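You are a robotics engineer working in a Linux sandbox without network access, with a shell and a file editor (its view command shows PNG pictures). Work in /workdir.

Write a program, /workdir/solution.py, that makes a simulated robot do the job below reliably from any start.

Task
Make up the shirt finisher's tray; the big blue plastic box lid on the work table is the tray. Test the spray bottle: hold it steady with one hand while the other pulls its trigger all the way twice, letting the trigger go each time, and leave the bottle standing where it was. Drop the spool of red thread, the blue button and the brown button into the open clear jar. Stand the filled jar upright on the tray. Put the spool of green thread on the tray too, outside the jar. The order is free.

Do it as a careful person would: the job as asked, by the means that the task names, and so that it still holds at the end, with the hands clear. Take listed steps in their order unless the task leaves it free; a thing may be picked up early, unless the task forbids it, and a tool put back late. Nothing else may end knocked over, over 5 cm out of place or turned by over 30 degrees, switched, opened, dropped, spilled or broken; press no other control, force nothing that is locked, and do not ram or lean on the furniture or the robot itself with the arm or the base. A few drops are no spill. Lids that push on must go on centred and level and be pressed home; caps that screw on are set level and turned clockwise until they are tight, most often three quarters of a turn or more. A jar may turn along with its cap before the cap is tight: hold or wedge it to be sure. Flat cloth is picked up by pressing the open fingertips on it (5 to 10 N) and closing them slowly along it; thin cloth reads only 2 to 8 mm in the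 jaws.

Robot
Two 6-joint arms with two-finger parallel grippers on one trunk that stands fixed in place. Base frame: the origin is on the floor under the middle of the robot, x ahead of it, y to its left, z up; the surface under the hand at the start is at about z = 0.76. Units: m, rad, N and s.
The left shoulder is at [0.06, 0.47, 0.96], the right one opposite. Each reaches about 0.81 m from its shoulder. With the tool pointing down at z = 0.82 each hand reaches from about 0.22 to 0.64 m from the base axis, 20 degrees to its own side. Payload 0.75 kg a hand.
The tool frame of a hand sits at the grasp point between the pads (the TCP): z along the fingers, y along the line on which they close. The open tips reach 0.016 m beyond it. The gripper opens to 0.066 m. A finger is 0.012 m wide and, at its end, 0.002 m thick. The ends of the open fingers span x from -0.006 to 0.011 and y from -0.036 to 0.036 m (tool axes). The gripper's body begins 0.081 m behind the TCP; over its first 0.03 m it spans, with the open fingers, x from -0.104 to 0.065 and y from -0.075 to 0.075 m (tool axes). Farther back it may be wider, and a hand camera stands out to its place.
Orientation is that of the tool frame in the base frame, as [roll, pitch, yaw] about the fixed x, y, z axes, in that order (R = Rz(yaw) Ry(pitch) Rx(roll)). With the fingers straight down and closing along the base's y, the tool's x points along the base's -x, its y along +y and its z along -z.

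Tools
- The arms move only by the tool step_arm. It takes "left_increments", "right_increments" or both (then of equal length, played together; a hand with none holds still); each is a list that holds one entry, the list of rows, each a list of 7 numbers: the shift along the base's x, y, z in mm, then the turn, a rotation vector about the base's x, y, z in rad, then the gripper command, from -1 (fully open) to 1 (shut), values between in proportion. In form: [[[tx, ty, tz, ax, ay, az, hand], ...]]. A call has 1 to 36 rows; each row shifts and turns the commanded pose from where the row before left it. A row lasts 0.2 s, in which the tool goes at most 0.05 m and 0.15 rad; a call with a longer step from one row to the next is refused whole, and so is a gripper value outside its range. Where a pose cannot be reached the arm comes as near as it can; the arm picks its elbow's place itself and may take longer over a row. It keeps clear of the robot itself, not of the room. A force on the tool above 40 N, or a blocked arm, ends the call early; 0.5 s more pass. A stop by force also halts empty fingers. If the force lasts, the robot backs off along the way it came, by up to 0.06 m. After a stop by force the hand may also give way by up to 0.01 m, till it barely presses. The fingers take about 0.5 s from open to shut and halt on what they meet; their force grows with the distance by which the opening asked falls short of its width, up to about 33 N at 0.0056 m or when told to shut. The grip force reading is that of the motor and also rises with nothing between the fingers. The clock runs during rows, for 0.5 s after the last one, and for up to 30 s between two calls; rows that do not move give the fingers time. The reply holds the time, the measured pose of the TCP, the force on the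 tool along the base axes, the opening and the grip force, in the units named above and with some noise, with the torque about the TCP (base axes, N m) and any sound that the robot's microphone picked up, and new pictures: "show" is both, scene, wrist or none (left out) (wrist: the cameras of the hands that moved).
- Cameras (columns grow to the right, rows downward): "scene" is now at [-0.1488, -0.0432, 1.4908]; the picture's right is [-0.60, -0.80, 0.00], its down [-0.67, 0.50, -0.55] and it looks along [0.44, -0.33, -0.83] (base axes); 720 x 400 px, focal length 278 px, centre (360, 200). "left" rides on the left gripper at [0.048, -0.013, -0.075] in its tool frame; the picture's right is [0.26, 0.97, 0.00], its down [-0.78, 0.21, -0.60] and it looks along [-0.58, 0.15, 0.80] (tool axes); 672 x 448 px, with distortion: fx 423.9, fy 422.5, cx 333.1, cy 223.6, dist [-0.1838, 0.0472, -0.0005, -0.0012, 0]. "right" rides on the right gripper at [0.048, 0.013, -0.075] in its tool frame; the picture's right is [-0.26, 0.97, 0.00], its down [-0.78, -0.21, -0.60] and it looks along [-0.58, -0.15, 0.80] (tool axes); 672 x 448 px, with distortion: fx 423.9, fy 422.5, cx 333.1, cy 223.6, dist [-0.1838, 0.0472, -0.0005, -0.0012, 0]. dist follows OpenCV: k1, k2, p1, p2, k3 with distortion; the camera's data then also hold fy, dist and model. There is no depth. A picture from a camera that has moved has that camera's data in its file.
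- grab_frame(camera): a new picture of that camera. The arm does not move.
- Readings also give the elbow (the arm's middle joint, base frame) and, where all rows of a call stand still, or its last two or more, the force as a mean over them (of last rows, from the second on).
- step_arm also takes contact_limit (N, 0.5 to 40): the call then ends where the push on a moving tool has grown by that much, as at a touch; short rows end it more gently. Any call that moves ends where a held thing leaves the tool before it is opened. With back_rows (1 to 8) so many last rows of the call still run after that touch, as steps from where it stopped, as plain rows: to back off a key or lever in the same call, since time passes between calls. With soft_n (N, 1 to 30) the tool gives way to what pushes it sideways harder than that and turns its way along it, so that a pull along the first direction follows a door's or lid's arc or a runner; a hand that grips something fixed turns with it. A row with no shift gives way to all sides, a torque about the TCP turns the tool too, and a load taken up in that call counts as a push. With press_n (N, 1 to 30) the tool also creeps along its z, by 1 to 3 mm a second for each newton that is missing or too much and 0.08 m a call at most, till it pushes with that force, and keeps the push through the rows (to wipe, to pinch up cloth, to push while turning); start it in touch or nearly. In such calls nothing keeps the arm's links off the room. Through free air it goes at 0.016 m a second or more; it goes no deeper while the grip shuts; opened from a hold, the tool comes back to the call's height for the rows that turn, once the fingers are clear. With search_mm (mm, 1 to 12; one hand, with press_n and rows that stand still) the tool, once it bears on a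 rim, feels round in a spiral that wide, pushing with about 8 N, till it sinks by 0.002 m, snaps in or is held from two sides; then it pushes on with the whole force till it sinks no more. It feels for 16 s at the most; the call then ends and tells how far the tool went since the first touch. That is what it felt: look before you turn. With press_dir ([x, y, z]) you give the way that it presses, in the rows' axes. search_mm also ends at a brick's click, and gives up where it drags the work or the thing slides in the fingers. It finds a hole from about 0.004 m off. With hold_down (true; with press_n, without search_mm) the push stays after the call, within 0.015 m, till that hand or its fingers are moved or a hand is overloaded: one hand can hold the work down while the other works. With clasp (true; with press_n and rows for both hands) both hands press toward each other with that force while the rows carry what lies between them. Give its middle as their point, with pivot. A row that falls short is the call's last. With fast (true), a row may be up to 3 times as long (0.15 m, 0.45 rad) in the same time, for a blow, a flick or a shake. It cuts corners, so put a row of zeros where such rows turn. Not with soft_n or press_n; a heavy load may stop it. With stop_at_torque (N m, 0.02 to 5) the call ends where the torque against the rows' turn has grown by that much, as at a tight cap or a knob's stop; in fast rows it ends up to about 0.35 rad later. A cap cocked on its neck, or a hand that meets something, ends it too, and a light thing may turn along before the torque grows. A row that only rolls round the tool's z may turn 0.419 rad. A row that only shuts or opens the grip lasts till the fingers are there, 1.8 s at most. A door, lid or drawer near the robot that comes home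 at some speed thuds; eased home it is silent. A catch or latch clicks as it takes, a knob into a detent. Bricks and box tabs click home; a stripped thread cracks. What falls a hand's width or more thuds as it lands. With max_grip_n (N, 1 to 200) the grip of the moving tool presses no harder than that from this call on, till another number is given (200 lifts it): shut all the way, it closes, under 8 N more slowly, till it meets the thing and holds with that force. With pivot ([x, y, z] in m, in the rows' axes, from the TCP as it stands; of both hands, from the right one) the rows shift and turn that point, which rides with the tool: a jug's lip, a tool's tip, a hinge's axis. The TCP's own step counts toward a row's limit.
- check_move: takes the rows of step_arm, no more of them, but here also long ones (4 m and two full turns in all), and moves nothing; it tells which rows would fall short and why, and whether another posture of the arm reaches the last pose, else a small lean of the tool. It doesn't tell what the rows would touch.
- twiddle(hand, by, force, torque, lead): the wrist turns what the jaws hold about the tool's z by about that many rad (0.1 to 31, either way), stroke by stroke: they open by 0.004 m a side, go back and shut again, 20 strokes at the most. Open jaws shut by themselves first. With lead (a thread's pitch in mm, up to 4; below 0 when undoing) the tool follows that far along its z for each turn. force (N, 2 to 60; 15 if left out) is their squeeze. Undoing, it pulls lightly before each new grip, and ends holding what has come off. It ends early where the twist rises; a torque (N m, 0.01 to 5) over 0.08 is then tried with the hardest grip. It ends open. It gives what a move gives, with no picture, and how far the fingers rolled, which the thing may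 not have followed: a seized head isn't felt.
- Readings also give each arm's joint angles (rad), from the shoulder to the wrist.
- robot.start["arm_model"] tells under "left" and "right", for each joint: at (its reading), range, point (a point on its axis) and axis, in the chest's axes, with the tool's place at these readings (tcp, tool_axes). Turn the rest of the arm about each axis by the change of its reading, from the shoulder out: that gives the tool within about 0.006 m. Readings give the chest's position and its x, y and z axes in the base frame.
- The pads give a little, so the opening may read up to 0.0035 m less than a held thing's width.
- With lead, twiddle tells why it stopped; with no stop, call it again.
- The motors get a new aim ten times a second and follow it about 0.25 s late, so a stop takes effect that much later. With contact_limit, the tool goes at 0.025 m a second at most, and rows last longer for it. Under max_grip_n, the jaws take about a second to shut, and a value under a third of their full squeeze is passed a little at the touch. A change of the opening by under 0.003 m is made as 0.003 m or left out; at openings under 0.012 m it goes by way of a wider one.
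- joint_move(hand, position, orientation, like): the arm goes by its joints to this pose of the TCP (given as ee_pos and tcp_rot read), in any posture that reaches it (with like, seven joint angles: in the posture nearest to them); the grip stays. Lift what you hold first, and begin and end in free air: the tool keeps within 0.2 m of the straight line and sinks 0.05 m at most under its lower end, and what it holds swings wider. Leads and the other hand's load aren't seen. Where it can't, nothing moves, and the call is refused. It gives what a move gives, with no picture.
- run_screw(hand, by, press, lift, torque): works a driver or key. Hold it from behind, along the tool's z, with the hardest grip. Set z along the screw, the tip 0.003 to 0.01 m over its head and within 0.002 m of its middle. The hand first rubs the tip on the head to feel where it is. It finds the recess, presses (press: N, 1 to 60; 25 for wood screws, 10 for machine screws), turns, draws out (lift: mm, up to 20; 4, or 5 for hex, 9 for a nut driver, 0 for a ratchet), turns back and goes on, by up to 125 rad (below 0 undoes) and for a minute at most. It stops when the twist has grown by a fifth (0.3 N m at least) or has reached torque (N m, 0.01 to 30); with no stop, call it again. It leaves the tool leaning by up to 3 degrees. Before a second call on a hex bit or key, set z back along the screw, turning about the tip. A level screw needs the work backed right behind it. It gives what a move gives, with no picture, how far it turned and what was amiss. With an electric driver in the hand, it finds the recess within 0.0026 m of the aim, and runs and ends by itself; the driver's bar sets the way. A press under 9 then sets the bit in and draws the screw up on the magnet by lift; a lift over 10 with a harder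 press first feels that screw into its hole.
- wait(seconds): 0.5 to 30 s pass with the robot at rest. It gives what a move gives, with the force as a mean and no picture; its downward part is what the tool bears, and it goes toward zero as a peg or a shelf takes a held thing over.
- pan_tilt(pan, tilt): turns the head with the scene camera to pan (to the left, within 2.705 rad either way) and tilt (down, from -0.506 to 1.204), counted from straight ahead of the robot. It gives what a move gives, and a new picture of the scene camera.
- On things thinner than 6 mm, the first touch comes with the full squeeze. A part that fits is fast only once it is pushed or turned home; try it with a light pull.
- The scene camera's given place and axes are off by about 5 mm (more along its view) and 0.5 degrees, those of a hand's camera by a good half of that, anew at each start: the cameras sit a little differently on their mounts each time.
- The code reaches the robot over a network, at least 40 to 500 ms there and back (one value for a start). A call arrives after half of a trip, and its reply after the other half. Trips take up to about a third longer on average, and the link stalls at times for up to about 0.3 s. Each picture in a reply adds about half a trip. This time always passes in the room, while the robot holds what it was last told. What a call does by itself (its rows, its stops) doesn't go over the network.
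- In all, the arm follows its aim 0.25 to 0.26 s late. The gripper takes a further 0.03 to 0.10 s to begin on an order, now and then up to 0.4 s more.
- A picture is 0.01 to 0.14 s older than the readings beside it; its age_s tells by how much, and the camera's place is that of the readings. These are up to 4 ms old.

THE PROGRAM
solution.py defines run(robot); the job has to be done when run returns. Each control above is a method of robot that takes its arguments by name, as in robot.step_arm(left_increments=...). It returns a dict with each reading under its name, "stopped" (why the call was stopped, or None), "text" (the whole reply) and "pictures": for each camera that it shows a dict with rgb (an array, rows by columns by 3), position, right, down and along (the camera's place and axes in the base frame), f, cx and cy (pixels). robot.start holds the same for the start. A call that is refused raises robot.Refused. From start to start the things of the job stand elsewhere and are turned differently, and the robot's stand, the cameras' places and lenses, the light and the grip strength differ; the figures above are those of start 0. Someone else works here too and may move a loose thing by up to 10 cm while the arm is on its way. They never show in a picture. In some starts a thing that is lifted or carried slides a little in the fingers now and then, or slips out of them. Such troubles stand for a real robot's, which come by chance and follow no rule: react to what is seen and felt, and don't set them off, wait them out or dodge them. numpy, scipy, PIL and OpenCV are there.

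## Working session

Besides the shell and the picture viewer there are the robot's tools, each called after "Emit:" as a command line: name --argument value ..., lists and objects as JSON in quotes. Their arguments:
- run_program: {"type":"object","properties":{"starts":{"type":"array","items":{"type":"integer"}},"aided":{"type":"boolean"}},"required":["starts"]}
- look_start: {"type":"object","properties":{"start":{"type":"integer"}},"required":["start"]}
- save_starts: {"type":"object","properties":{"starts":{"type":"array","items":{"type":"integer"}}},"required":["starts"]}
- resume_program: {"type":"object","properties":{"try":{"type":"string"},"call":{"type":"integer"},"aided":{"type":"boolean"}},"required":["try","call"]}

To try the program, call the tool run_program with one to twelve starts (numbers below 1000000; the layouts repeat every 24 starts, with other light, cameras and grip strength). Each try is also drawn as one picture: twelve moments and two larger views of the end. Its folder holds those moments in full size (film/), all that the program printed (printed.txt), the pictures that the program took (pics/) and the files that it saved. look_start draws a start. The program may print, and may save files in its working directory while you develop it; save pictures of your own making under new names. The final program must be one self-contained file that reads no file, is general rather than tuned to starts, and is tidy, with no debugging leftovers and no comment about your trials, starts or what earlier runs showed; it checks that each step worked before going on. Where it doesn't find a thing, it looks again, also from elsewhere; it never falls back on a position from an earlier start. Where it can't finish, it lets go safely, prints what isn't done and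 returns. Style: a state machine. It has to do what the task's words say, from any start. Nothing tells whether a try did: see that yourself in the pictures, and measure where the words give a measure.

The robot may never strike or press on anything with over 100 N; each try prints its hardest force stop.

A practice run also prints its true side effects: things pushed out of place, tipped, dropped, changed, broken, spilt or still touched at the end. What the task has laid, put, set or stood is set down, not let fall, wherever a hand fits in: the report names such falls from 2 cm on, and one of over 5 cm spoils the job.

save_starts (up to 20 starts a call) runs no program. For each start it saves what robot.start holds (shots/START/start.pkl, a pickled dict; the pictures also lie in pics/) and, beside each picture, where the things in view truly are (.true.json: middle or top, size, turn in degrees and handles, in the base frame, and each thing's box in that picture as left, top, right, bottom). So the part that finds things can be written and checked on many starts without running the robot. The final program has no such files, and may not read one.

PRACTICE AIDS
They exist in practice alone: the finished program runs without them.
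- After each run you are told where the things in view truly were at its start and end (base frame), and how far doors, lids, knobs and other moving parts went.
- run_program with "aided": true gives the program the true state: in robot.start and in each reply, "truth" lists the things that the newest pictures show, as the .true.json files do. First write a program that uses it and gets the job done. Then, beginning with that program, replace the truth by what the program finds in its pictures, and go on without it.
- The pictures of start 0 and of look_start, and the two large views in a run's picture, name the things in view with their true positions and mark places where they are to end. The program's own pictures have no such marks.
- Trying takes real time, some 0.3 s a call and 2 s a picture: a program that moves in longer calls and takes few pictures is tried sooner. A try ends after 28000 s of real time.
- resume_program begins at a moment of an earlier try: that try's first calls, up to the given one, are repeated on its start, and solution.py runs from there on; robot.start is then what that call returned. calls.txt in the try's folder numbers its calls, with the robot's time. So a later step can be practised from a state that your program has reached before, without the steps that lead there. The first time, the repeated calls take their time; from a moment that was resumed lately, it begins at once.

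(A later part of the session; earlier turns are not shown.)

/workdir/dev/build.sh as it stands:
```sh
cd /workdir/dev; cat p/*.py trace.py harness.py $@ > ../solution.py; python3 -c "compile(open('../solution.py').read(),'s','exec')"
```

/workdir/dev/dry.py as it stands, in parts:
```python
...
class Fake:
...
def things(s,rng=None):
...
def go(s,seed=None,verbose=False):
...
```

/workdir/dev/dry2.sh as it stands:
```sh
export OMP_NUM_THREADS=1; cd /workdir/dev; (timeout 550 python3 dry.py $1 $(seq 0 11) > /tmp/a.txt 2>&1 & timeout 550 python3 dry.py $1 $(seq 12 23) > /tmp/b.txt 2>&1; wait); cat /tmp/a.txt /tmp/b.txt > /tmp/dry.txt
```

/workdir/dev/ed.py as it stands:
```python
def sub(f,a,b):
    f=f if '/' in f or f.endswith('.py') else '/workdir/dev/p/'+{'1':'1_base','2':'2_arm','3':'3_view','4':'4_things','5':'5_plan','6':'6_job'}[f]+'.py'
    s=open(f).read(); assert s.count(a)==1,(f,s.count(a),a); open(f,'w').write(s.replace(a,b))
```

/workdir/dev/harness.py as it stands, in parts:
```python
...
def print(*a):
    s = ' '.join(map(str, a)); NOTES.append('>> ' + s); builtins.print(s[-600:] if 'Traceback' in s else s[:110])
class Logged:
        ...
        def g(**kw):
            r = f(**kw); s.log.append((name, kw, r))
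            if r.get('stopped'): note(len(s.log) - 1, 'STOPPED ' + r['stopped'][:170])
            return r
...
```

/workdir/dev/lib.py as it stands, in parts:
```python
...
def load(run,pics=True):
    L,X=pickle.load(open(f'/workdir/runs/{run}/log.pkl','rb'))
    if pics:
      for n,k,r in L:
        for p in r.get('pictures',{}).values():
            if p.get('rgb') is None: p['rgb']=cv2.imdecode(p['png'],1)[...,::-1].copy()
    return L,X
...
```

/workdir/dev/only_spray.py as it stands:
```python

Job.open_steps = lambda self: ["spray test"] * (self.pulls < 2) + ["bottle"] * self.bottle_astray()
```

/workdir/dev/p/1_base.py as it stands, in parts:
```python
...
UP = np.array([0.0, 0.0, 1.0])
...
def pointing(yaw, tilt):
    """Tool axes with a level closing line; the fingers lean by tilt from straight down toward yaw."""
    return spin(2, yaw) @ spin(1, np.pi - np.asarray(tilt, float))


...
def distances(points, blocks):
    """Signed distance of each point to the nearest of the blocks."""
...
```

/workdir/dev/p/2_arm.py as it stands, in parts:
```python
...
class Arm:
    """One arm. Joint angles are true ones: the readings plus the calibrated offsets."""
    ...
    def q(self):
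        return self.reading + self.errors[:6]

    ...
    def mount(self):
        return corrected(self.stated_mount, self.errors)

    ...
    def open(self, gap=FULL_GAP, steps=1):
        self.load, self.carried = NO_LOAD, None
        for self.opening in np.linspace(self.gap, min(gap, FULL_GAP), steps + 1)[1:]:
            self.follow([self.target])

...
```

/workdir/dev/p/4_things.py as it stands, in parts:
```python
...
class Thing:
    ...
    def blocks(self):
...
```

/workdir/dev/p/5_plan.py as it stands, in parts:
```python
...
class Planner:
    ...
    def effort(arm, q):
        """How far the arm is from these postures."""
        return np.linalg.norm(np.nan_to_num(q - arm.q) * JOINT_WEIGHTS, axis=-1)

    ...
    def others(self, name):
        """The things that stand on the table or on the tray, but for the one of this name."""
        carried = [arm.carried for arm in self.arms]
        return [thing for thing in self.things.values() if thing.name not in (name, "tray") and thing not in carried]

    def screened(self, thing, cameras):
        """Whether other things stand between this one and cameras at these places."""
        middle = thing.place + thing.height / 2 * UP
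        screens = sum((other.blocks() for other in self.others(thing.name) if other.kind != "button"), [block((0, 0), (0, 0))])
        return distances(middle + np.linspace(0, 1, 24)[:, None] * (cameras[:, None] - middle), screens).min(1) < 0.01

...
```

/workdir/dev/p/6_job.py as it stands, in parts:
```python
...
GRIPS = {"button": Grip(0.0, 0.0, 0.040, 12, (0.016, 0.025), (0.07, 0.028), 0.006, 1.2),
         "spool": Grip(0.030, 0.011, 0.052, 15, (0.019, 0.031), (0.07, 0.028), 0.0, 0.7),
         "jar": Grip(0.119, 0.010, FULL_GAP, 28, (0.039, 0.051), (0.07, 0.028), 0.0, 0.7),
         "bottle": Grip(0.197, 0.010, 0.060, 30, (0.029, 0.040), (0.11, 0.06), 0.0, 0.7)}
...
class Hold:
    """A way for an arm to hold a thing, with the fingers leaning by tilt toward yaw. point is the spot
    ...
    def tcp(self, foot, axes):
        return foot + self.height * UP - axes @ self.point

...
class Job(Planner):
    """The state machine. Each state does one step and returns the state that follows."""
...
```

```bash
cd /workdir && cat dev/dry.py; cat dev/ed.py; head -c 1500 /tmp/dry.txt
```

```text
# whole job, kinematically, with perfect perception
from lib import *
import lib, copy, traceback
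class Fake:
    class Refused(Exception): pass
    def __init__(s,n):
        s.start=pickle.load(open(f'/workdir/shots/{n}/start.pkl','rb')); s.r={k:copy.deepcopy(v) for k,v in s.start.items() if k!='pictures'}; s.q={}; s.P={}; s.t=0; s.top={}
        for side in SHOULDER:
            s.q[side]=PARKED[side].copy(); s.P[side]=forward(side,s.q[side])
        s.start=dict(s.rep(),pictures=s.start['pictures'])
    def rep(s):
        for side in SHOULDER:
            q=s.q[side]; m=MIRROR[side]; s.r[side+'_joint angles']=[m*q[0],q[1],0,q[2],m*q[3],q[4],m*q[5]]
        for a in getattr(s,'arms',[]):
            if a.carried: n=a.carried.name; s.top[n]=max(s.top.get(n,0),(s.P[a.side][0]+a.load@s.P[a.side][1].T)[:,2].min()-TABLE)
        return dict(s.r,stopped=None,pictures={})
    def ik(s,side,b):
        k=lib.JOINT_LOW,lib.JOINT_HIGH,lib.STRAIGHT_WRIST; lib.JOINT_LOW,lib.JOINT_HIGH,lib.STRAIGHT_WRIST=k[0]-1,k[1]+1,0
        s.q[side]=inverse(side,*s.P[side],b); lib.JOINT_LOW,lib.JOINT_HIGH,lib.STRAIGHT_WRIST=k
    def step_arm(s,**kw):
        s.t+=1
        for side in SHOULDER:
            for row in kw.get(side+'_increments',[[]])[0]:
                if not(np.linalg.norm(row[:3])<50 and np.linalg.norm(row[3:6])<.15): print('LONG ROW',np.round(row,2)); raise s.Refused('long')
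                p,R=s.P[side]; s.P[side]=(p+np.array(row[:3])/1000,Rotation.from_rotvec(row[3:6]).as_matrix()@R); s.t+=.2; s.r[side+'_finger_gap']=.033*(1-row[6])
                if row[6]==1 and s.job.hold and s.job.hold.arm.side==side: s.r[side+'_finger_gap']=np.mean(s.job.hold.grip.widths)
            s.ik(side,np.sign(s.q[side][4]))
        return s.rep()
    def joint_move(s,hand,position,orientation,like):
        s.t+=2; s.P[hand]=(np.array(position),Rotation.from_euler('xyz',orientation).as_matrix()); s.ik(hand,np.sign(like[5])); return s.rep()
Arm.lag=lambda s,q:np.zeros(6)
class V:
    def __init__(s,arm): s.position=arm.pose[0]
    def unmasked(s): return s
    def renew(s): pass
Arm.photograph=lambda s,**k:V(s)
lib.fit_sprayer=lambda g,v:Sprayer(g.place,g.yaw,pull=.36)
def good(t,*a,**k):
    t=t.moved(); t.edge=2; t.colour=1; return t
lib.refine=good
lib.search=lambda name,views,low,high,known:Thing(name,np.r_[(low+high)/2,TABLE])
Job.confirm=lambda s,n,v,span=0:True
def td(arm):
    J=arm.robot.job; p,R=arm.pose
    if arm.carried: p=p-(J.hold.in_hand().place[2]-J.spots[0,2])*UP
    else: p=p-.006*UP
    arm.slide(p); arm.exact=False
Arm.touch_down=td
Job.squeeze=lambda s,*a:(.048,None)
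def things(s,rng=None):
    T=true_things(s); D={k:T[k] for k in ('tray','bottle','jar')}
    sp=sorted(T['thread spool'],key=lambda p:p[1])
    for n,p in zip(('red spool','green spool'),sp): D[n]=Thing(n,p)
    for n,p in zip(('blue button','brown button'),T.get('button',[])): D[n]=Thing(n,p)
    for n,dy in (('blue button',-.1),('brown button',-.15)):
        if n not in D: D[n]=Thing(n,D['jar'].place+[0,dy,0])
    note=''
    while rng is not None:
        n=rng.choice(NAMES[1:]); t=D[n].moved(rng.uniform(.05,.1)*heading(rng.uniform(0,7)),rng.normal()*.15); r={'bottle':.035,'jar':.035}.get(n,.014)
        B=sum((o.blocks() for k,o in D.items() if k!=n),[])
        if distances(t.place+.002*UP,B)>r+.012 and t.place[0]>.21+r and D['tray'].place[1]-.27+r<t.place[1]<D['bottle'].place[1]+.19-r:
            D[n]=t; note=f'moved {n} {t.place[:2].round(3)}'; break
    return D,note
def go(s,seed=None,verbose=False):
    F=Fake(s); J=Job(F); F.job=J; F.arms=J.arms; D,note=things(s,None if seed is None else np.random.default_rng([s,seed])); out=[]
    def tr(what,job,*a):
        if what=='hold':
            h=a[0]; out.append(f'{h.thing.name[:3]}:{h.arm.side[0]}{"-" if h.standoff[4]<0 else ""}{round(np.degrees(h.yaw))}/{round(np.degrees(h.tilt))}' if h else 'NONE')
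    def pt():
        a=J.hold.arm.partner; z=forward(a.side,a.target)[1]; out.append(f'[pinch {a.side[0]} {np.degrees(np.arctan2(z[1,2],z[0,2])):.0f} el{np.degrees(np.arcsin(z[2,2])):.0f} cam{z[2,0]:+.0f} {a.q.round(1)}]'); return Job.pull_trigger(J)
    J.pull_trigger=pt
    lib.trace=tr; lib.print=lambda *a:out.append('<'+' '.join(map(str,a))[:70]+'>')
    def ex(): J.things=dict(D); return J.choose
    J.explore=ex; t0=time.process_time()
    try: J.run()
    except Exception: print(traceback.format_exc()[-160:]); sys.exit()
    del lib.print
    o=[x for i,x in enumerate(out) if i==0 or x!=out[i-1]]
    print(s,seed,note,' '.join(o)[:420],'top',[round(F.top.get(k,0)*1000) for k in ('jar','green spool')],(J.things['jar'].place-J.things['tray'].place)[:2].round(2),(J.things['green spool'].place-J.things['tray'].place)[:2].round(2),f't{F.t:.0f} cpu{time.process_time()-t0:.0f}',flush=True)
    return J
if os.environ.get('SPRAY'): exec(open('/workdir/dev/only_spray.py').read())
if __name__=='__main__':
    seed=None if sys.argv[1]=='-' else int(sys.argv[1])
    for s in (map(int,sys.argv[2:]) if sys.argv[2:] else range(24)): go(s,seed)
def sub(f,a,b):
    f=f if '/' in f or f.endswith('.py') else '/workdir/dev/p/'+{'1':'1_base','2':'2_arm','3':'3_view','4':'4_things','5':'5_plan','6':'6_job'}[f]+'.py'
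    s=open(f).read(); assert s.count(a)==1,(f,s.count(a),a); open(f,'w').write(s.replace(a,b))
0 None  blu:r-90/40 bro:r-75/-16 red:r120/-32 jar:r-180/-16 gre:r-165/-16 bot:l-105/85 [pinch r 98 el0 cam-1 [ 0.2  0.5  2.  -1.6 -1.6  0.7]] <The job is done.> top [45, 45] [-0.07 -0.03] [ 0.03 -0.09] t407 cpu2
1 None  blu:r135/0 bro:r-30/-8 red:r165/-16 jar:r150/-24 gre:r-30/0 bot:l-120/85 [pinch r 98 el-0 cam-1 [ 0.3  0.5  1.9 -1.5 -1.5  0.7]] <The job is done.> top [45, 45] [-0.06 -0.03] [-0.03 -0.14] t368 cpu2
2 None  blu:r15/0 bro:r15/-8 red:r135/-32 jar:r165/16 gre:r-165/0 bot:l-120/85 [pinch r 98 el-0 cam-1 [ 0.3  0.5  1.9 -1.5 -1.5  0.7]] <The job is done.> top [45, 45] [-0.07  0.03] [-0.08 -0.09] t352 cpu2
3 None  blu:r-180/0 bro:r-30/-24 red:r105/-16 jar:r30/-24 gre:r105/-8 bot:l-120/85 [pinch r 98 el-0 cam-1 [ 0.3  0.5  1.9 -1.5 -1.5  0.7]] <The job is done.> top [45, 45] [-0.06  0.03] [-0.08 -0.09] t382 cpu2
4 None  blu:r60/0 bro:r15/0 red:r165/0 jar:r165/16 gre:r135/-24 bot:l-120/75 [pinch r 98 el-0 cam-1 [ 0.3  0.5  1.9 -1.5 -1.5  0.7]] <The job is done.> top [45, 45] [-0.07  0.09] [-0.08 -0.03] t363 cpu2
5 None  blu:r-30/32 bro:r-90/-16 red:r135/-16 jar:r-45/-16 gre:r165/-24 bot:l-105/85 [pinch r 98 el0 cam-1 [ 0.2  0.5  2.  -1.6 -1.6  0.7]] <The job is done.> top [45, 45] [-0.07  0.03] [-0.08 -0.09] t405 cpu2
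6 None  blu:r120/0 bro:r-75/-32 red:r90/-16 jar:r-30/-32 gre:r30/0 bot:l-120/85 [pinch r 98 el-0 cam-1 [ 0.3  0.5  1.9 -1.5 -1.5  0.7]] <The job is done.> top [45, 45] [-0.06  0.09] [-0.08 -0.02] t394 cpu2
7 None  blu:r150/0 bro:r75/-8 red:r165/-16 jar:r
```

```bash
cd /workdir && grep -n "hold\|>>\|confirm blue" runs/018_start29/notes.txt | head -50
```

```text
14:51 confirm blue button r sh1.00 e1.57 c0.22 [ 0.4 -1. ]
16:53 hold blue button right -30 32 [ 1.14  0.3   2.08 -0.7   0.96  2.14] 1.62
18:>> blue button: the hand's camera does not show it
24:72 confirm blue button r sh1.00 e1.80 c0.66 [-0.2  0.4]
26:74 hold blue button right -30 32 [ 1.15  0.3   2.08 -0.7   0.96  2.14] 1.64
28:>> blue button: the hand's camera does not show it
34:91 confirm blue button r sh0.95 e1.30 c0.20 [-1.4  0.2]
36:91 hold blue button right 150 -24 [ 1.07  0.26  2.08 -0.55  0.89 -1.18] 1.99
37:95 confirm blue button r sh1.00 e2.16 c0.17 [1.8 0.1]
38:98 confirm blue button r sh1.00 e2.07 c0.30 [0.1 0. ]
52:132 hold brown button right -90 -16 [0.18 0.19 2.12 0.38 0.82 1.49] 3.55
65:165 hold red spool right 135 -16 [ 1.05  0.25  1.98 -0.32  1.01 -1.12] 3.73
81:194 hold jar right 15 -16 [0.55 0.45 1.33 0.08 1.63 0.28] 2.69
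93:219 hold green spool right 165 -24 [ 1.15  0.67  1.31 -0.46  1.14 -1.54] 2.42
105:249 hold bottle left -105 85 [-0.55  0.8   1.33 -1.65  1.28  2.13] 2.75
155:>> The job is done.
156:>> cpu 144
```

```bash
cd /workdir/dev && cat > t40.py <<'E'
import sys
sys.argv=['x','-']
from dry import *
for s,name,yaw,tilt in ((5,'blue button',-30,32),(5,'blue button',150,-24),(0,'blue button',-90,40)):
    F=Fake(s); J=Job(F); F.job=J; F.arms=J.arms; D,_=things(s); J.things=dict(D)
    print({k:t.place.round(3).tolist() for k,t in D.items()})
    t=D[name]; g=GRIPS[t.kind]; arm=J.arms[0]; h=Hold(t,g,arm,np.radians(tilt)); ax=pointing(np.radians(yaw),h.tilt); tcp=h.tcp(t.place,ax)
    for d in (0.07,0.028,0.021):
        cam=tcp+g.hover*UP-d*ax[:,2]+ax@arm.mount[0]
        mid=t.place+t.height/2*UP
        print(s,yaw,tilt,d,{o.name:round(float(distances(mid+np.linspace(0,1,24)[:,None]*(cam-mid),o.blocks()).min()),4) for o in J.others(name) if o.kind!='button'})
E
python3 t40.py
```

```text
{'tray': [0.6, -0.19, 0.76], 'bottle': [0.41, -0.11, 0.76], 'jar': [0.393, -0.235, 0.76], 'red spool': [0.298, -0.207, 0.76], 'green spool': [0.377, -0.037, 0.76], 'blue button': [0.331, -0.223, 0.76], 'brown button': [0.39, -0.329, 0.76]}
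5 -30 32 0.07 {'bottle': 0.0597, 'jar': 0.0282, 'red spool': 0.0163, 'green spool': 0.0877}
5 -30 32 0.028 {'bottle': 0.0518, 'jar': 0.0282, 'red spool': 0.0178, 'green spool': 0.0702}
5 -30 32 0.021 {'bottle': 0.0503, 'jar': 0.0282, 'red spool': 0.0181, 'green spool': 0.0669}
{'tray': [0.6, -0.19, 0.76], 'bottle': [0.41, -0.11, 0.76], 'jar': [0.393, -0.235, 0.76], 'red spool': [0.298, -0.207, 0.76], 'green spool': [0.377, -0.037, 0.76], 'blue button': [0.331, -0.223, 0.76], 'brown button': [0.39, -0.329, 0.76]}
5 150 -24 0.07 {'bottle': 0.1029, 'jar': 0.0282, 'red spool': 0.021, 'green spool': 0.1776}
5 150 -24 0.028 {'bottle': 0.1029, 'jar': 0.0282, 'red spool': 0.0217, 'green spool': 0.1776}
5 150 -24 0.021 {'bottle': 0.1029, 'jar': 0.0282, 'red spool': 0.0219, 'green spool': 0.1776}
{'tray': [0.6, -0.19, 0.76], 'bottle': [0.41, -0.11, 0.76], 'jar': [0.337, -0.226, 0.76], 'red spool': [0.31, -0.149, 0.76], 'green spool': [0.341, -0.027, 0.76], 'blue button': [0.262, -0.234, 0.76], 'brown button': [0.365, -0.313, 0.76]}
0 -90 40 0.07 {'bottle': 0.0251, 'jar': -0.0136, 'red spool': 0.0461, 'green spool': 0.1509}
0 -90 40 0.028 {'bottle': 0.052, 'jar': -0.0251, 'red spool': 0.0574, 'green spool': 0.1688}
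0 -90 40 0.021 {'bottle': 0.0565, 'jar': -0.0263, 'red spool': 0.0593, 'green spool': 0.1722}
```

```bash
cd /workdir/dev && sed -n 1,40p ../runs/018_start29/notes.txt | cut -c1-150; python3 - <<'E'
import pickle,numpy as np
log,extra=pickle.load(open('/workdir/runs/018_start29/log.pkl','rb'))
for e in extra:
    if e[0]=='hold' and e[1]<100: print(e[1],{k:v[0].round(3).tolist() for k,v in e[2].items()})
for i in (53,56,57,58,59,60):
    print(i,log[i][0],[(t['name'],np.round(t['centre'],3).tolist()) for t in log[i][2].get('truth',[]) if 'centre' in t and ('spool' in t['name'] or 'button' in t['name'])])
E
```

```text
47 seek tray [ 601.5 -187.9  760. ] -0  e1.63 c0.32 s7.3
47 seek bottle [ 411.4 -107.9  760. ] 209  e1.13 c0.50 s7.4
47 seek jar [ 394.3 -233.7  760. ] 0  e1.38 c0.00 s10.9
47 seek red spool [ 299.2 -205.9  760. ] 0  e1.72 c0.42 s12.5
47 seek green spool [377.9 -35.7 760. ] 0  e1.64 c0.71 s12.5
47 seek blue button [ 332.1 -221.5  760. ] 0  e2.35 c0.55 s13.3
47 seek brown button [ 391.5 -327.9  760. ] 0  e2.58 c0.74 s9.2
47 explored [-0.1 -0.2  0.3  1.  -1.1  1.6] [-2.2 -3.7 -1.2] | [-0.2  0.   0.2  1.  -0.6  0.9] [-3.3  4.   3.7]
51 confirm tray r sh0.42 e2.00 c0.48 [-1.8 -1.8]
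51 confirm bottle r sh1.00 e1.70 c0.60 [-0.2 -1.2]
51 confirm jar r sh1.00 e1.52 c0.00 [0.2 0. ]
51 confirm red spool r sh1.00 e1.59 c0.00 [0.2 0.2]
51 confirm green spool r sh1.00 e1.62 c0.72 [0.4 0.2]
51 confirm blue button r sh1.00 e1.57 c0.22 [ 0.4 -1. ]
53 confirm brown button r sh1.00 e1.73 c0.00 [0.4 0.6]
53 hold blue button right -30 32 [ 1.14  0.3   2.08 -0.7   0.96  2.14] 1.62
60 confirm jar r sh0.63 e0.86 c0.00 [0.4 0.8]
>> blue button: the hand's camera does not show it
72 confirm tray r sh0.36 e2.10 c0.54 [-2.6 -4.2]
72 confirm bottle r sh0.91 e1.74 c0.60 [-1.  -2.7]
72 confirm jar r sh1.00 e1.36 c0.00 [-1.2 -2.3]
72 confirm red spool r sh1.00 e1.40 c0.60 [-0.6  2.2]
72 confirm green spool r sh0.89 e1.59 c0.52 [-1.4  0.2]
72 confirm blue button r sh1.00 e1.80 c0.66 [-0.2  0.4]
74 confirm brown button r sh1.00 e2.00 c0.80 [ 0.2 -1. ]
74 hold blue button right -30 32 [ 1.15  0.3   2.08 -0.7   0.96  2.14] 1.64
80 confirm jar r sh0.68 e0.81 c0.00 [1.1 2.1]
>> blue button: the hand's camera does not show it
91 confirm tray r sh0.52 e2.26 c0.54 [-2.7  1.2]
91 confirm bottle r sh0.97 e1.57 c0.74 [-0.5  1.8]
91 confirm jar r sh1.00 e1.29 c0.00 [-1.4 -1.6]
91 confirm red spool r sh0.32 e1.47 c0.00 [ 0.8 -2.9]
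91 confirm green spool r sh1.00 e1.81 c0.72 [ 1.2 -1. ]
91 confirm blue button r sh0.95 e1.30 c0.20 [-1.4  0.2]
91 confirm brown button r sh1.00 e1.83 c0.74 [-1.2  0.2]
91 hold blue button right 150 -24 [ 1.07  0.26  2.08 -0.55  0.89 -1.18] 1.99
95 confirm blue button r sh1.00 e2.16 c0.17 [1.8 0.1]
98 confirm blue button r sh1.00 e2.07 c0.30 [0.1 0. ]
102 at err [ 0.2 -0.5  0.7] F [-5.14 -3.23 10.48] gap 0.0393
103 shut err [ 1.3 -0.1  1. ] F [-3.66 -0.8  11.17] gap 0.0209
53 {'tray': [0.601, -0.188, 0.76], 'bottle': [0.411, -0.11, 0.76], 'jar': [0.394, -0.234, 0.76], 'red spool': [0.299, -0.206, 0.76], 'green spool': [0.378, -0.036, 0.76], 'blue button': [0.332, -0.223, 0.76], 'brown button': [0.391, -0.327, 0.76]}
74 {'tray': [0.601, -0.188, 0.76], 'bottle': [0.41, -0.112, 0.76], 'jar': [0.393, -0.235, 0.76], 'red spool': [0.299, -0.204, 0.76], 'green spool': [0.377, -0.036, 0.76], 'blue button': [0.332, -0.222, 0.76], 'brown button': [0.391, -0.328, 0.76]}
91 {'tray': [0.598, -0.187, 0.76], 'bottle': [0.409, -0.11, 0.76], 'jar': [0.393, -0.235, 0.76], 'red spool': [0.299, -0.204, 0.76], 'green spool': [0.378, -0.036, 0.76], 'blue button': [0.33, -0.222, 0.76], 'brown button': [0.39, -0.328, 0.76]}
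53 grab_frame [('thread spool', [0.298, -0.207, 0.781]), ('button', [0.331, -0.223, 0.762]), ('button', [0.39, -0.329, 0.762]), ('thread spool', [0.377, -0.037, 0.781])]
56 step_arm [('thread spool', [0.298, -0.207, 0.781]), ('button', [0.331, -0.223, 0.762]), ('button', [0.39, -0.329, 0.762]), ('thread spool', [0.377, -0.037, 0.781])]
57 step_arm [('thread spool', [0.298, -0.207, 0.781]), ('button', [0.331, -0.223, 0.762]), ('button', [0.39, -0.329, 0.762]), ('thread spool', [0.377, -0.037, 0.781])]
58 step_arm [('thread spool', [0.298, -0.207, 0.781]), ('button', [0.331, -0.223, 0.762]), ('button', [0.39, -0.329, 0.762]), ('thread spool', [0.377, -0.037, 0.781])]
59 step_arm [('thread spool', [0.298, -0.207, 0.781]), ('button', [0.331, -0.223, 0.762]), ('button', [0.39, -0.329, 0.762]), ('thread spool', [0.377, -0.037, 0.781])]
60 grab_frame [('thread spool', [0.298, -0.207, 0.781]), ('button', [0.331, -0.223, 0.762]), ('button', [0.39, -0.329, 0.762]), ('thread spool', [0.377, -0.037, 0.781])]
```

```bash
cd /workdir/dev && python3 - <<'E'
from ed import sub
sub('/workdir/dev/dry.py',"def go(s,seed=None,verbose=False):\n    F=Fake(s); J=Job(F); F.job=J; F.arms=J.arms;",
"def mk(s):\n    F=Fake(s); J=Job(F); F.job=J; F.arms=J.arms\n    class R0: start=pickle.load(open(f'/workdir/shots/{s}/start.pkl','rb'))\n    for a in J.arms: a.stated_mount=Arm(R0,a.side).stated_mount\n    return F,J\ndef go(s,seed=None,verbose=False):\n    F,J=mk(s);")
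sub('/workdir/dev/t40.py',"F=Fake(s); J=Job(F); F.job=J; F.arms=J.arms;","F,J=mk(s);")
E
python3 t40.py | grep -v tray; sh dry2.sh -; cut -c1-110 /tmp/dry.txt; grep -c "job is done" /tmp/dry.txt
```

```text
5 -30 32 0.07 {'bottle': 0.1029, 'jar': 0.0282, 'red spool': -0.006, 'green spool': 0.1645}
5 -30 32 0.028 {'bottle': 0.1027, 'jar': 0.0282, 'red spool': -0.0064, 'green spool': 0.1623}
5 -30 32 0.021 {'bottle': 0.1027, 'jar': 0.0282, 'red spool': -0.0061, 'green spool': 0.1618}
5 150 -24 0.07 {'bottle': 0.1029, 'jar': 0.0282, 'red spool': 0.0172, 'green spool': 0.1776}
5 150 -24 0.028 {'bottle': 0.1029, 'jar': 0.0282, 'red spool': 0.0211, 'green spool': 0.1776}
5 150 -24 0.021 {'bottle': 0.1029, 'jar': 0.0282, 'red spool': 0.022, 'green spool': 0.1776}
0 -90 40 0.07 {'bottle': 0.1001, 'jar': 0.0389, 'red spool': 0.0317, 'green spool': 0.1028}
0 -90 40 0.028 {'bottle': 0.1006, 'jar': 0.0385, 'red spool': 0.0263, 'green spool': 0.1084}
0 -90 40 0.021 {'bottle': 0.1012, 'jar': 0.0384, 'red spool': 0.0252, 'green spool': 0.1109}
0 None  blu:r-90/-40 bro:r-15/-24 red:r120/-32 jar:r-15/-32 gre:r-180/-8 bot:l-105/85 [pinch r 98 el0 cam-1 [ 
1 None  blu:r120/0 bro:r-30/-8 red:r150/-24 jar:r150/-24 gre:r135/0 bot:l-120/85 [pinch r 98 el-0 cam-1 [ 0.3 
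2 None  blu:r15/0 bro:r15/-8 red:r135/-32 jar:r15/-24 gre:r120/0 bot:l-120/85 [pinch r 98 el-0 cam-1 [ 0.3  0.
3 None  blu:r-15/0 bro:r-30/-24 red:r105/-16 jar:r30/-24 gre:r105/-8 bot:l-120/85 [pinch r 98 el-0 cam-1 [ 0.3
4 None  blu:r-45/0 bro:r-105/0 red:r60/0 jar:r-15/-24 gre:r135/-24 bot:l-120/75 [pinch r 98 el-0 cam-1 [ 0.3  
5 None  blu:r-30/32 bro:r-90/-16 red:r135/-16 jar:r0/-16 gre:r165/-24 bot:l-105/85 [pinch r 98 el0 cam-1 [ 0.2
6 None  blu:r120/0 bro:r-75/-32 red:r90/-16 jar:r-30/-32 gre:r30/0 bot:l-120/85 [pinch r 98 el-0 cam-1 [ 0.3  
7 None  blu:r150/0 bro:r0/-8 red:r165/-16 jar:r-15/-24 gre:r60/0 bot:l-120/85 [pinch r 98 el-0 cam-1 [ 0.3  0.
8 None  blu:r-75/-8 bro:r-15/-8 red:r150/0 jar:r0/-32 gre:r90/0 bot:l-120/85 [pinch r 98 el-0 cam-1 [ 0.3  0.5
9 None  blu:r-75/-32 bro:r-120/0 red:r-30/0 jar:r105/-40 gre:r-180/-40 bot:l-120/85 [pinch r 98 el-0 cam-1 [ 0
10 None  blu:r-45/-8 bro:r-60/-16 red:r165/-32 jar:r-15/-16 gre:r120/-8 bot:l-105/85 [pinch r 98 el0 cam-1 [ 0
11 None  blu:r135/-8 bro:r-90/-32 red:r45/0 jar:r-30/-32 gre:r-165/-16 bot:l-90/75 [pinch r 98 el0 cam+1 [ 0.1
12 None  blu:r-60/-16 bro:r-15/0 red:r-60/-32 jar:r15/-24 gre:r-15/40 bot:l-120/85 [pinch r 98 el-0 cam-1 [ 0.
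13 None  blu:r120/-16 bro:r120/0 red:r30/0 jar:r30/-24 gre:r-60/0 bot:l-120/85 [pinch r 98 el-0 cam-1 [ 0.3  0
14 None  blu:r105/0 bro:r75/0 red:r120/-8 jar:r-15/-24 gre:r-180/-32 bot:l-120/85 [pinch r 98 el-0 cam-1 [ 0.3
15 None  blu:r165/0 bro:r120/0 red:r150/-16 jar:r0/-24 gre:r150/-16 bot:l-120/85 [pinch r 98 el-0 cam-1 [ 0.3 
16 None  blu:r-75/-32 bro:r105/-16 red:r120/-24 jar:r15/-24 gre:r-180/-16 bot:l-120/85 [pinch r 98 el-0 cam-1 
17 None  blu:r0/-24 bro:r15/-8 red:r0/0 jar:r-120/-16 gre:r150/0 bot:l-120/85 [pinch r 98 el-0 cam-1 [ 0.3  0.
18 None  blu:r135/-24 bro:r15/0 red:r45/-8 jar:r-30/-24 gre:r165/-32 bot:l-120/85 [pinch r 98 el-0 cam-1 [ 0.3
19 None  blu:r-90/-16 bro:r-120/-32 red:r105/-8 jar:r105/0 gre:r-75/-32 NONE bot:l-90/75 NONE bot:l--90/75 NON
20 None  blu:r135/0 bro:r60/0 red:r120/-24 jar:r-90/16 gre:r30/0 bot:l-120/85 [pinch r 98 el-0 cam-1 [ 0.3  0.
21 None  blu:r-15/0 bro:r30/-8 red:r120/-8 jar:r-15/-24 gre:r-180/-32 bot:l-120/85 [pinch r 98 el-0 cam-1 [ 0.
22 None  blu:r-75/-32 bro:r-105/0 red:r135/-8 jar:r15/-16 gre:r-165/0 bot:l-105/85 [pinch r 98 el0 cam-1 [ 0.2
23 None  blu:r165/0 bro:r-60/-16 red:r120/-16 jar:r30/-16 gre:r-60/0 bot:l-105/85 [pinch r 98 el0 cam-1 [ 0.2 
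24
```

```bash
cd /workdir/dev && cp /tmp/dry.txt /tmp/dry_soft.txt && python3 - <<'E'
from ed import sub
sub('5','''    def screened(self, thing, cameras):
        """Whether other things stand between this one and cameras at these places."""''','''    def screened(self, thing, cameras, margin):
        """Whether other things come within margin of the line from this one to cameras at these places."""''')
sub('5',"screens).min(1) < 0.01","screens).min(1) < margin")
sub('5',"self.screened(thing, cameras), 0.4, 1)","self.screened(thing, cameras, 0.01), 0.4, 1)")
sub('6','''            if np.isfinite(merit).any():
                merit -= self.screened(thing, tcp + offsets[2] + axes @ arm.mount[0]) + 0.15 * self.effort(arm, q[0])
                yield hold, bend, merit, q[0], q[4]''','''            merit[self.screened(thing, tcp + offsets[2] + axes @ arm.mount[0], 0.002)] = -np.inf
            if np.isfinite(merit).any():
                yield hold, bend, merit - 0.15 * self.effort(arm, q[0]), q[0], q[4]''')
E
sh build.sh; sh dry2.sh -; diff <(cut -c1-95 /tmp/dry_soft.txt) <(cut -c1-95 /tmp/dry.txt) | grep '^[<>]'; grep -c "job is done" /tmp/dry.txt; for s in 1 2; do sh dry2.sh $s; grep -c "job is done" /tmp/dry.txt; grep -v "job is done" /tmp/dry.txt | cut -c1-300; grep NONE /tmp/dry.txt | cut -c1-200; done
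```

```text
< 5 None  blu:r-30/32 bro:r-90/-16 red:r135/-16 jar:r0/-16 gre:r165/-24 bot:l-105/85 [pinch r 98 
> 5 None  NONE bro:r-90/-16 NONE red:r135/-16 blu:r135/-32 jar:r-45/-16 gre:r165/-24 bot:l-105/85
< 8 None  blu:r-75/-8 bro:r-15/-8 red:r150/0 jar:r0/-32 gre:r90/0 bot:l-120/85 [pinch r 98 el-0 c
> 8 None  blu:r-75/-8 bro:r-15/-8 red:r150/0 jar:r0/-32 gre:r30/0 bot:l-120/85 [pinch r 98 el-0 c
24
24
19 1 moved green spool [ 0.319 -0.227] blu:r-90/-16 bro:r-120/-32 red:r-90/8 jar:r-120/0 gre:r150/-16 NONE bot:l-90/75 NONE bot:l--90/75 NONE bot:l-90/75 bot:l--90/75 bot:r28/-8 bot:l-90/75 [pinch r 9
24
8 2 moved bottle [ 0.336 -0.029] NONE bro:r-15/-8 NONE red:r-180/-16 blu:r-75/-32 jar:r0/-32 NONE bot:l-135/85 [pinch r 100 el0 cam-1 [ 0.4  0.4  2.1 -1.3 -1.4  0.6]] NONE gre:r-180/0 gre:r75/-8 gre:r
19 2 moved brown button [ 0.248 -0.523] blu:r-90/-16 bro:r-15/-8 red:r105/-8 jar:r-120/0 gre:r135/-24 NONE bot:l-90/75 NONE bot:l-90/75 NONE bot:l--90/75 bot:r28/-8 bot:l-90/75 [pinch r 98 el-0 cam+1 
```

Emit:
run_program --starts '[36,37,38,43,48,53]' --aided true

```text
start 36: the program ran to its end; ended at 926 s after 409 calls; force stops 0; side effects: none; picture: runs/019_start36/film.png
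truly, at the start (base frame, m): spray bottle middle [0.41, -0.06, 0.86], turned 180.0 degrees; spray trigger middle [0.375, -0.079, 0.967], turned to -0.0 degrees (shut 0.0, open 20.0); thread spool middle [0.388, -0.132, 0.781], turned 17.0 degrees; pin jar middle [0.382, -0.335, 0.826], turned 24.0 degrees; button middle [0.279, -0.29, 0.762], turned 100.0 degrees; button middle [0.33, -0.137, 0.762], turned 9.0 degrees; box lid middle [0.6, -0.14, 0.772], turned -90.0 degrees; thread spool middle [0.414, 0.016, 0.781], turned -16.0 degrees; spray head middle [0.398, -0.064, 0.892], turned 180.0 degrees; iron middle [0.3, 0.505, 0.867], turned -166.0 degrees; folded white shirt middle [0.417, 0.289, 0.795], its own corners (two of the hem, then the upper outer ends) [[0.585, 0.317, 0.792], [0.581, 0.262, 0.793], [0.52, 0.307, 0.791], [0.516, 0.264, 0.796]], the middle of its top edge [0.607, 0.287, 0.789], 26% lying open; hang tag middle [0.516, 0.304, 0.803], its own corners [[0.55, 0.269, 0.8], [0.528, 0.351, 0.8], [0.483, 0.339, 0.803], [0.505, 0.257, 0.803]], 100% lying open; stiff black shirt middle [0.458, 0.31, 0.779], turned -87.0 degrees; stiff black shirt middle [0.445, 0.278, 0.766], turned -89.0 degrees; tag string middle [0.541, 0.247, 0.802]
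truly, at the end (base frame, m): spray bottle middle [0.408, -0.063, 0.86], turned -179.0 degrees; spray trigger middle [0.373, -0.082, 0.967], turned to -0.0 degrees (shut 0.0, open 20.0); thread spool middle [0.534, -0.112, 0.807], turned -28.0 degrees; pin jar middle [0.54, -0.111, 0.845], turned -113.0 degrees; button middle [0.529, -0.127, 0.785], turned -74.0 degrees; button middle [0.557, -0.124, 0.785], turned -70.0 degrees; box lid middle [0.6, -0.14, 0.772], turned -90.0 degrees; thread spool middle [0.68, -0.23, 0.801], turned -16.0 degrees; iron middle [0.3, 0.505, 0.867], turned -166.0 degrees; folded white shirt middle [0.417, 0.289, 0.795], its own corners (two of the hem, then the upper outer ends) [[0.585, 0.317, 0.792], [0.581, 0.262, 0.793], [0.52, 0.307, 0.791], [0.516, 0.264, 0.796]], the middle of its top edge [0.607, 0.287, 0.789], 26% lying open; stiff black shirt middle [0.458, 0.31, 0.779], turned -87.0 degrees; hang tag middle [0.516, 0.304, 0.803], its own corners [[0.55, 0.269, 0.8], [0.528, 0.351, 0.8], [0.483, 0.339, 0.803], [0.505, 0.257, 0.803]], 100% lying open
truly, parts that move: spray trigger turns from 0 (shut) to 20 (open) degrees: -0 at the start, -0 to 20 on the way, -0 at the end; iron heat dial turns from 0 (shut) to 270 (open) degrees: 0 at the start, 0 to 0 on the way, 0 at the end
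red spool: the jar is no longer where it was
The job is done.
cpu 61

start 37: the program ran to its end; ended at 697 s after 312 calls; force stops 0; side effects: none; picture: runs/019_start37/film.png
truly, at the start (base frame, m): spray bottle middle [0.41, -0.06, 0.86], turned -180.0 degrees; spray trigger middle [0.375, -0.079, 0.967], turned to -0.0 degrees (shut 0.0, open 20.0); thread spool middle [0.246, -0.071, 0.781], turned 163.0 degrees; pin jar middle [0.399, -0.215, 0.826], turned 144.0 degrees; button middle [0.304, -0.211, 0.762], turned 29.0 degrees; button middle [0.364, -0.339, 0.762], turned 42.0 degrees; box lid middle [0.6, -0.14, 0.772], turned -90.0 degrees; thread spool middle [0.258, 0.005, 0.781], turned -172.0 degrees; spray head middle [0.398, -0.064, 0.892], turned 180.0 degrees; cloth offcut middle [0.249, 0.147, 0.761], its own corners [[0.234, 0.176, 0.76], [0.227, 0.093, 0.76], [0.269, 0.107, 0.761], [0.264, 0.207, 0.761]], 100% lying open; folded white shirt middle [0.417, 0.29, 0.795], its own corners (two of the hem, then the upper outer ends) [[0.584, 0.317, 0.792], [0.581, 0.262, 0.793], [0.52, 0.307, 0.791], [0.516, 0.264, 0.796]], the middle of its top edge [0.606, 0.287, 0.789], 26% lying open; stiff black shirt middle [0.445, 0.278, 0.766], turned -89.0 degrees; stiff black shirt middle [0.458, 0.31, 0.779], turned -87.0 degrees
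truly, at the end (base frame, m): spray bottle middle [0.421, -0.059, 0.86], turned -172.0 degrees; spray trigger middle [0.389, -0.083, 0.967], turned to -0.0 degrees (shut 0.0, open 20.0); thread spool middle [0.541, -0.096, 0.809], turned 35.0 degrees; pin jar middle [0.541, -0.11, 0.845], turned 23.0 degrees; button middle [0.549, -0.118, 0.785], turned -140.0 degrees; box lid middle [0.6, -0.14, 0.772], turned -90.0 degrees; thread spool middle [0.525, -0.224, 0.801], turned -158.0 degrees; iron heat dial middle [0.307, 0.507, 0.853], turned to 0.0 degrees (shut 0.0, open 270.0); iron middle [0.3, 0.505, 0.867], turned -166.0 degrees; folded white shirt middle [0.417, 0.29, 0.795], its own corners (two of the hem, then the upper outer ends) [[0.584, 0.317, 0.792], [0.581, 0.262, 0.793], [0.52, 0.307, 0.791], [0.516, 0.264, 0.796]], the middle of its top edge [0.606, 0.287, 0.789], 26% lying open; stiff black shirt middle [0.458, 0.31, 0.779], turned -87.0 degrees; hang tag middle [0.516, 0.304, 0.803], its own corners [[0.55, 0.269, 0.8], [0.528, 0.351, 0.8], [0.483, 0.339, 0.803], [0.505, 0.257, 0.803]], 100% lying open; stiff black shirt middle [0.445, 0.278, 0.766], turned -89.0 degrees
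truly, parts that move: spray trigger turns from 0 (shut) to 20 (open) degrees: -0 at the start, -0 to 20 on the way, -0 at the end; iron heat dial turns from 0 (shut) to 270 (open) degrees: 0 at the start, 0 to 0 on the way, 0 at the end
The job is done.
cpu 53

start 38: the program ran to its end; ended at 769 s after 345 calls; force stops 0; side effects: none; picture: runs/019_start38/film.png
truly, at the start (base frame, m): spray bottle middle [0.41, -0.06, 0.86], turned -180.0 degrees; spray trigger middle [0.375, -0.079, 0.967], turned to -0.0 degrees (shut 0.0, open 20.0); thread spool middle [0.294, -0.056, 0.781], turned -137.0 degrees; pin jar middle [0.396, -0.174, 0.826], turned -139.0 degrees; button middle [0.265, -0.122, 0.762], turned -97.0 degrees; button middle [0.278, -0.265, 0.762], turned 151.0 degrees; box lid middle [0.6, -0.14, 0.772], turned -90.0 degrees; thread spool middle [0.377, 0.01, 0.781], turned 164.0 degrees; spray head middle [0.398, -0.064, 0.892], turned 180.0 degrees; cloth offcut middle [0.249, 0.147, 0.761], its own corners [[0.234, 0.176, 0.76], [0.227, 0.093, 0.76], [0.269, 0.107, 0.761], [0.264, 0.207, 0.761]], 100% lying open; folded white shirt middle [0.417, 0.29, 0.795], its own corners (two of the hem, then the upper outer ends) [[0.584, 0.317, 0.792], [0.581, 0.262, 0.793], [0.52, 0.307, 0.791], [0.516, 0.264, 0.796]], the middle of its top edge [0.606, 0.287, 0.789], 26% lying open; stiff black shirt middle [0.445, 0.278, 0.766], turned -89.0 degrees; tag string middle [0.541, 0.247, 0.802]; stiff black shirt middle [0.458, 0.31, 0.779], turned -87.0 degrees; hang tag middle [0.516, 0.304, 0.803], its own corners [[0.55, 0.269, 0.8], [0.528, 0.351, 0.8], [0.483, 0.339, 0.803], [0.505, 0.257, 0.803]], 100% lying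 open
truly, at the end (base frame, m): spray bottle middle [0.411, -0.05, 0.86], turned -169.0 degrees; spray trigger middle [0.38, -0.075, 0.967], turned to -0.0 degrees (shut 0.0, open 20.0); thread spool middle [0.531, -0.113, 0.797], turned 28.0 degrees; pin jar middle [0.538, -0.108, 0.845], turned 130.0 degrees; button middle [0.554, -0.104, 0.785], turned -37.0 degrees; box lid middle [0.6, -0.14, 0.772], turned -90.0 degrees; thread spool middle [0.523, -0.225, 0.801], turned 164.0 degrees; iron middle [0.3, 0.505, 0.867], turned -166.0 degrees; folded white shirt middle [0.417, 0.29, 0.795], its own corners (two of the hem, then the upper outer ends) [[0.584, 0.317, 0.792], [0.581, 0.262, 0.793], [0.52, 0.307, 0.791], [0.516, 0.264, 0.796]], the middle of its top edge [0.606, 0.287, 0.789], 26% lying open; stiff black shirt middle [0.458, 0.31, 0.779], turned -87.0 degrees; hang tag middle [0.516, 0.304, 0.803], its own corners [[0.55, 0.269, 0.8], [0.528, 0.351, 0.8], [0.483, 0.339, 0.803], [0.505, 0.257, 0.803]], 100% lying open; stiff black shirt middle [0.445, 0.278, 0.766], turned -89.0 degrees
truly, parts that move: spray trigger turns from 0 (shut) to 20 (open) degrees: -0 at the start, -0 to 20 on the way, -0 at the end; iron heat dial turns from 0 (shut) to 270 (open) degrees: 0 at the start, 0 to 0 on the way, 0 at the end
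spray test: the trigger is not where it should be
The job is done.
cpu 58

start 43: the program ran to its end; ended at 758 s after 351 calls; force stops 0; side effects: none; picture: runs/019_start43/film.png
truly, at the start (base frame, m): spray bottle middle [0.41, -0.26, 0.86], turned 180.0 degrees; spray trigger middle [0.375, -0.279, 0.967], turned to -0.0 degrees (shut 0.0, open 20.0); thread spool middle [0.304, -0.409, 0.781], turned -119.0 degrees; pin jar middle [0.393, -0.465, 0.826], turned -132.0 degrees; button middle [0.309, -0.523, 0.762], turned 59.0 degrees; button middle [0.313, -0.468, 0.762], turned 8.0 degrees; box lid middle [0.6, -0.34, 0.772], turned -90.0 degrees; thread spool middle [0.319, -0.312, 0.781], turned 84.0 degrees; iron middle [0.3, 0.305, 0.867], turned -166.0 degrees; iron heat dial middle [0.307, 0.307, 0.853], turned to 0.0 degrees (shut 0.0, open 270.0); spray head middle [0.398, -0.264, 0.892], turned 180.0 degrees; half-folded shirt middle [0.36, 0.767, 0.773], its own corners (two of the hem, then the upper outer ends) [[0.432, 0.846, 0.773], [0.31, 0.856, 0.774], [0.372, 0.912, 0.77], [0.38, 0.911, 0.77]], the middle of its top edge [0.389, 0.995, 0.766], 33% lying open; stiff black shirt middle [0.458, 0.11, 0.779], turned -87.0 degrees; hang tag middle [0.516, 0.104, 0.803], its own corners [[0.55, 0.069, 0.8], [0.528, 0.151, 0.8], [0.483, 0.139, 0.803], [0.505, 0.057, 0.803]], 100% lying open
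truly, at the end (base frame, m): spray bottle middle [0.409, -0.258, 0.86], turned -179.0 degrees; spray trigger middle [0.374, -0.278, 0.967], turned to -0.0 degrees (shut 0.0, open 20.0); thread spool middle [0.541, -0.311, 0.809], turned -103.0 degrees; pin jar middle [0.54, -0.311, 0.845], turned -131.0 degrees; button middle [0.52, -0.31, 0.785], turned -2.0 degrees; box lid middle [0.6, -0.34, 0.772], turned -90.0 degrees; thread spool middle [0.529, -0.426, 0.801], turned 39.0 degrees; spray head middle [0.398, -0.263, 0.892], turned -179.0 degrees; iron heat dial middle [0.307, 0.307, 0.853], turned to 0.0 degrees (shut 0.0, open 270.0); iron middle [0.3, 0.305, 0.867], turned -166.0 degrees
truly, parts that move: spray trigger turns from 0 (shut) to 20 (open) degrees: -0 at the start, -0 to 20 on the way, -0 at the end; iron heat dial turns from 0 (shut) to 270 (open) degrees: 0 at the start, 0 to 0 on the way, 0 at the end
The job is done.
cpu 59

start 48: the program ran to its end; ended at 663 s after 321 calls; force stops 0; side effects: none; picture: runs/019_start48/film.png
truly, at the start (base frame, m): spray bottle middle [0.41, -0.11, 0.86], turned 180.0 degrees; spray trigger middle [0.375, -0.129, 0.967], turned to -0.0 degrees (shut 0.0, open 20.0); thread spool middle [0.31, -0.149, 0.781], turned -165.0 degrees; pin jar middle [0.337, -0.226, 0.826], turned -86.0 degrees; button middle [0.262, -0.234, 0.762], turned -87.0 degrees; button middle [0.365, -0.313, 0.762], turned -10.0 degrees; box lid middle [0.6, -0.19, 0.772], turned -90.0 degrees; thread spool middle [0.341, -0.027, 0.781], turned 89.0 degrees; iron middle [0.3, 0.455, 0.867], turned -166.0 degrees; iron heat dial middle [0.307, 0.457, 0.853], turned to 0.0 degrees (shut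 0.0, open 270.0); spray head middle [0.398, -0.114, 0.892], turned 180.0 degrees; folded white shirt middle [0.417, 0.239, 0.795], its own corners (two of the hem, then the upper outer ends) [[0.585, 0.267, 0.792], [0.581, 0.212, 0.793], [0.52, 0.257, 0.791], [0.516, 0.214, 0.796]], the middle of its top edge [0.607, 0.237, 0.789], 26% lying open; stiff black shirt middle [0.458, 0.26, 0.779], turned -87.0 degrees; hang tag middle [0.516, 0.254, 0.803], its own corners [[0.55, 0.219, 0.8], [0.528, 0.301, 0.8], [0.483, 0.289, 0.803], [0.505, 0.207, 0.803]], 100% lying open; tag string middle [0.541, 0.197, 0.802]
truly, at the end (base frame, m): spray bottle middle [0.416, -0.111, 0.86], turned -179.0 degrees; spray trigger middle [0.381, -0.131, 0.967], turned to -0.0 degrees (shut 0.0, open 20.0); thread spool middle [0.545, -0.164, 0.808], turned 153.0 degrees; pin jar middle [0.535, -0.159, 0.845], turned 14.0 degrees; button middle [0.52, -0.163, 0.785], turned 19.0 degrees; button middle [0.538, -0.18, 0.785], turned 93.0 degrees; box lid middle [0.6, -0.19, 0.772], turned -90.0 degrees; thread spool middle [0.522, -0.274, 0.801], turned 71.0 degrees; iron heat dial middle [0.307, 0.457, 0.853], turned to 0.0 degrees (shut 0.0, open 270.0); iron middle [0.3, 0.455, 0.867], turned -166.0 degrees; spray head middle [0.405, -0.116, 0.892], turned -179.0 degrees; folded white shirt middle [0.417, 0.239, 0.795], its own corners (two of the hem, then the upper outer ends) [[0.585, 0.267, 0.792], [0.581, 0.212, 0.793], [0.52, 0.257, 0.791], [0.516, 0.214, 0.796]], the middle of its top edge [0.607, 0.237, 0.789], 26% lying open
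truly, parts that move: spray trigger turns from 0 (shut) to 20 (open) degrees: -0 at the start, -0 to 20 on the way, -0 at the end; iron heat dial turns from 0 (shut) to 270 (open) degrees: 0 at the start, 0 to 0 on the way, 0 at the end
blue button: it is no longer where it was
The job is done.
cpu 55

start 53: the program ran to its end; ended at 742 s after 307 calls; force stops 1, the hardest at 43 N; side effects: none; picture: runs/019_start53/film.png
truly, at the start (base frame, m): spray bottle middle [0.41, -0.11, 0.86], turned -180.0 degrees; spray trigger middle [0.375, -0.129, 0.967], turned to -0.0 degrees (shut 0.0, open 20.0); thread spool middle [0.298, -0.207, 0.781], turned -5.0 degrees; pin jar middle [0.393, -0.235, 0.826], turned -105.0 degrees; button middle [0.331, -0.223, 0.762], turned 53.0 degrees; button middle [0.39, -0.329, 0.762], turned 147.0 degrees; box lid middle [0.6, -0.19, 0.772], turned -90.0 degrees; thread spool middle [0.377, -0.037, 0.781], turned -146.0 degrees; spray head middle [0.398, -0.114, 0.892], turned 180.0 degrees; iron heat dial middle [0.307, 0.457, 0.853], turned to 0.0 degrees (shut 0.0, open 270.0); iron middle [0.3, 0.455, 0.867], turned -166.0 degrees; folded white shirt middle [0.417, 0.24, 0.795], its own corners (two of the hem, then the upper outer ends) [[0.584, 0.267, 0.792], [0.581, 0.212, 0.793], [0.52, 0.257, 0.791], [0.516, 0.214, 0.796]], the middle of its top edge [0.606, 0.237, 0.789], 26% lying open
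truly, at the end (base frame, m): spray bottle middle [0.414, -0.108, 0.86], turned -178.0 degrees; spray trigger middle [0.379, -0.128, 0.967], turned to -0.0 degrees (shut 0.0, open 20.0); thread spool middle [0.537, -0.16, 0.799], turned 119.0 degrees; pin jar middle [0.539, -0.158, 0.845], turned 128.0 degrees; button middle [0.522, -0.156, 0.785], turned -67.0 degrees; box lid middle [0.6, -0.19, 0.772], turned -90.0 degrees; thread spool middle [0.524, -0.274, 0.801], turned -147.0 degrees; iron heat dial middle [0.307, 0.457, 0.853], turned to 0.0 degrees (shut 0.0, open 270.0); iron middle [0.3, 0.455, 0.867], turned -166.0 degrees; spray head middle [0.403, -0.113, 0.892], turned -178.0 degrees; folded white shirt middle [0.417, 0.24, 0.795], its own corners (two of the hem, then the upper outer ends) [[0.584, 0.267, 0.792], [0.581, 0.212, 0.793], [0.52, 0.257, 0.791], [0.516, 0.214, 0.796]], the middle of its top edge [0.606, 0.237, 0.789], 26% lying open
truly, parts that move: spray trigger turns from 0 (shut) to 20 (open) degrees: -0 at the start, -0 to 20 on the way, -0 at the end; iron heat dial turns from 0 (shut) to 270 (open) degrees: 0 at the start, 0 to 0 on the way, 0 at the end
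brown button: the right arm stopped in row 5 (right hand): the force on the tool passed its limit at 43 N (the
The job is done.
cpu 54
```

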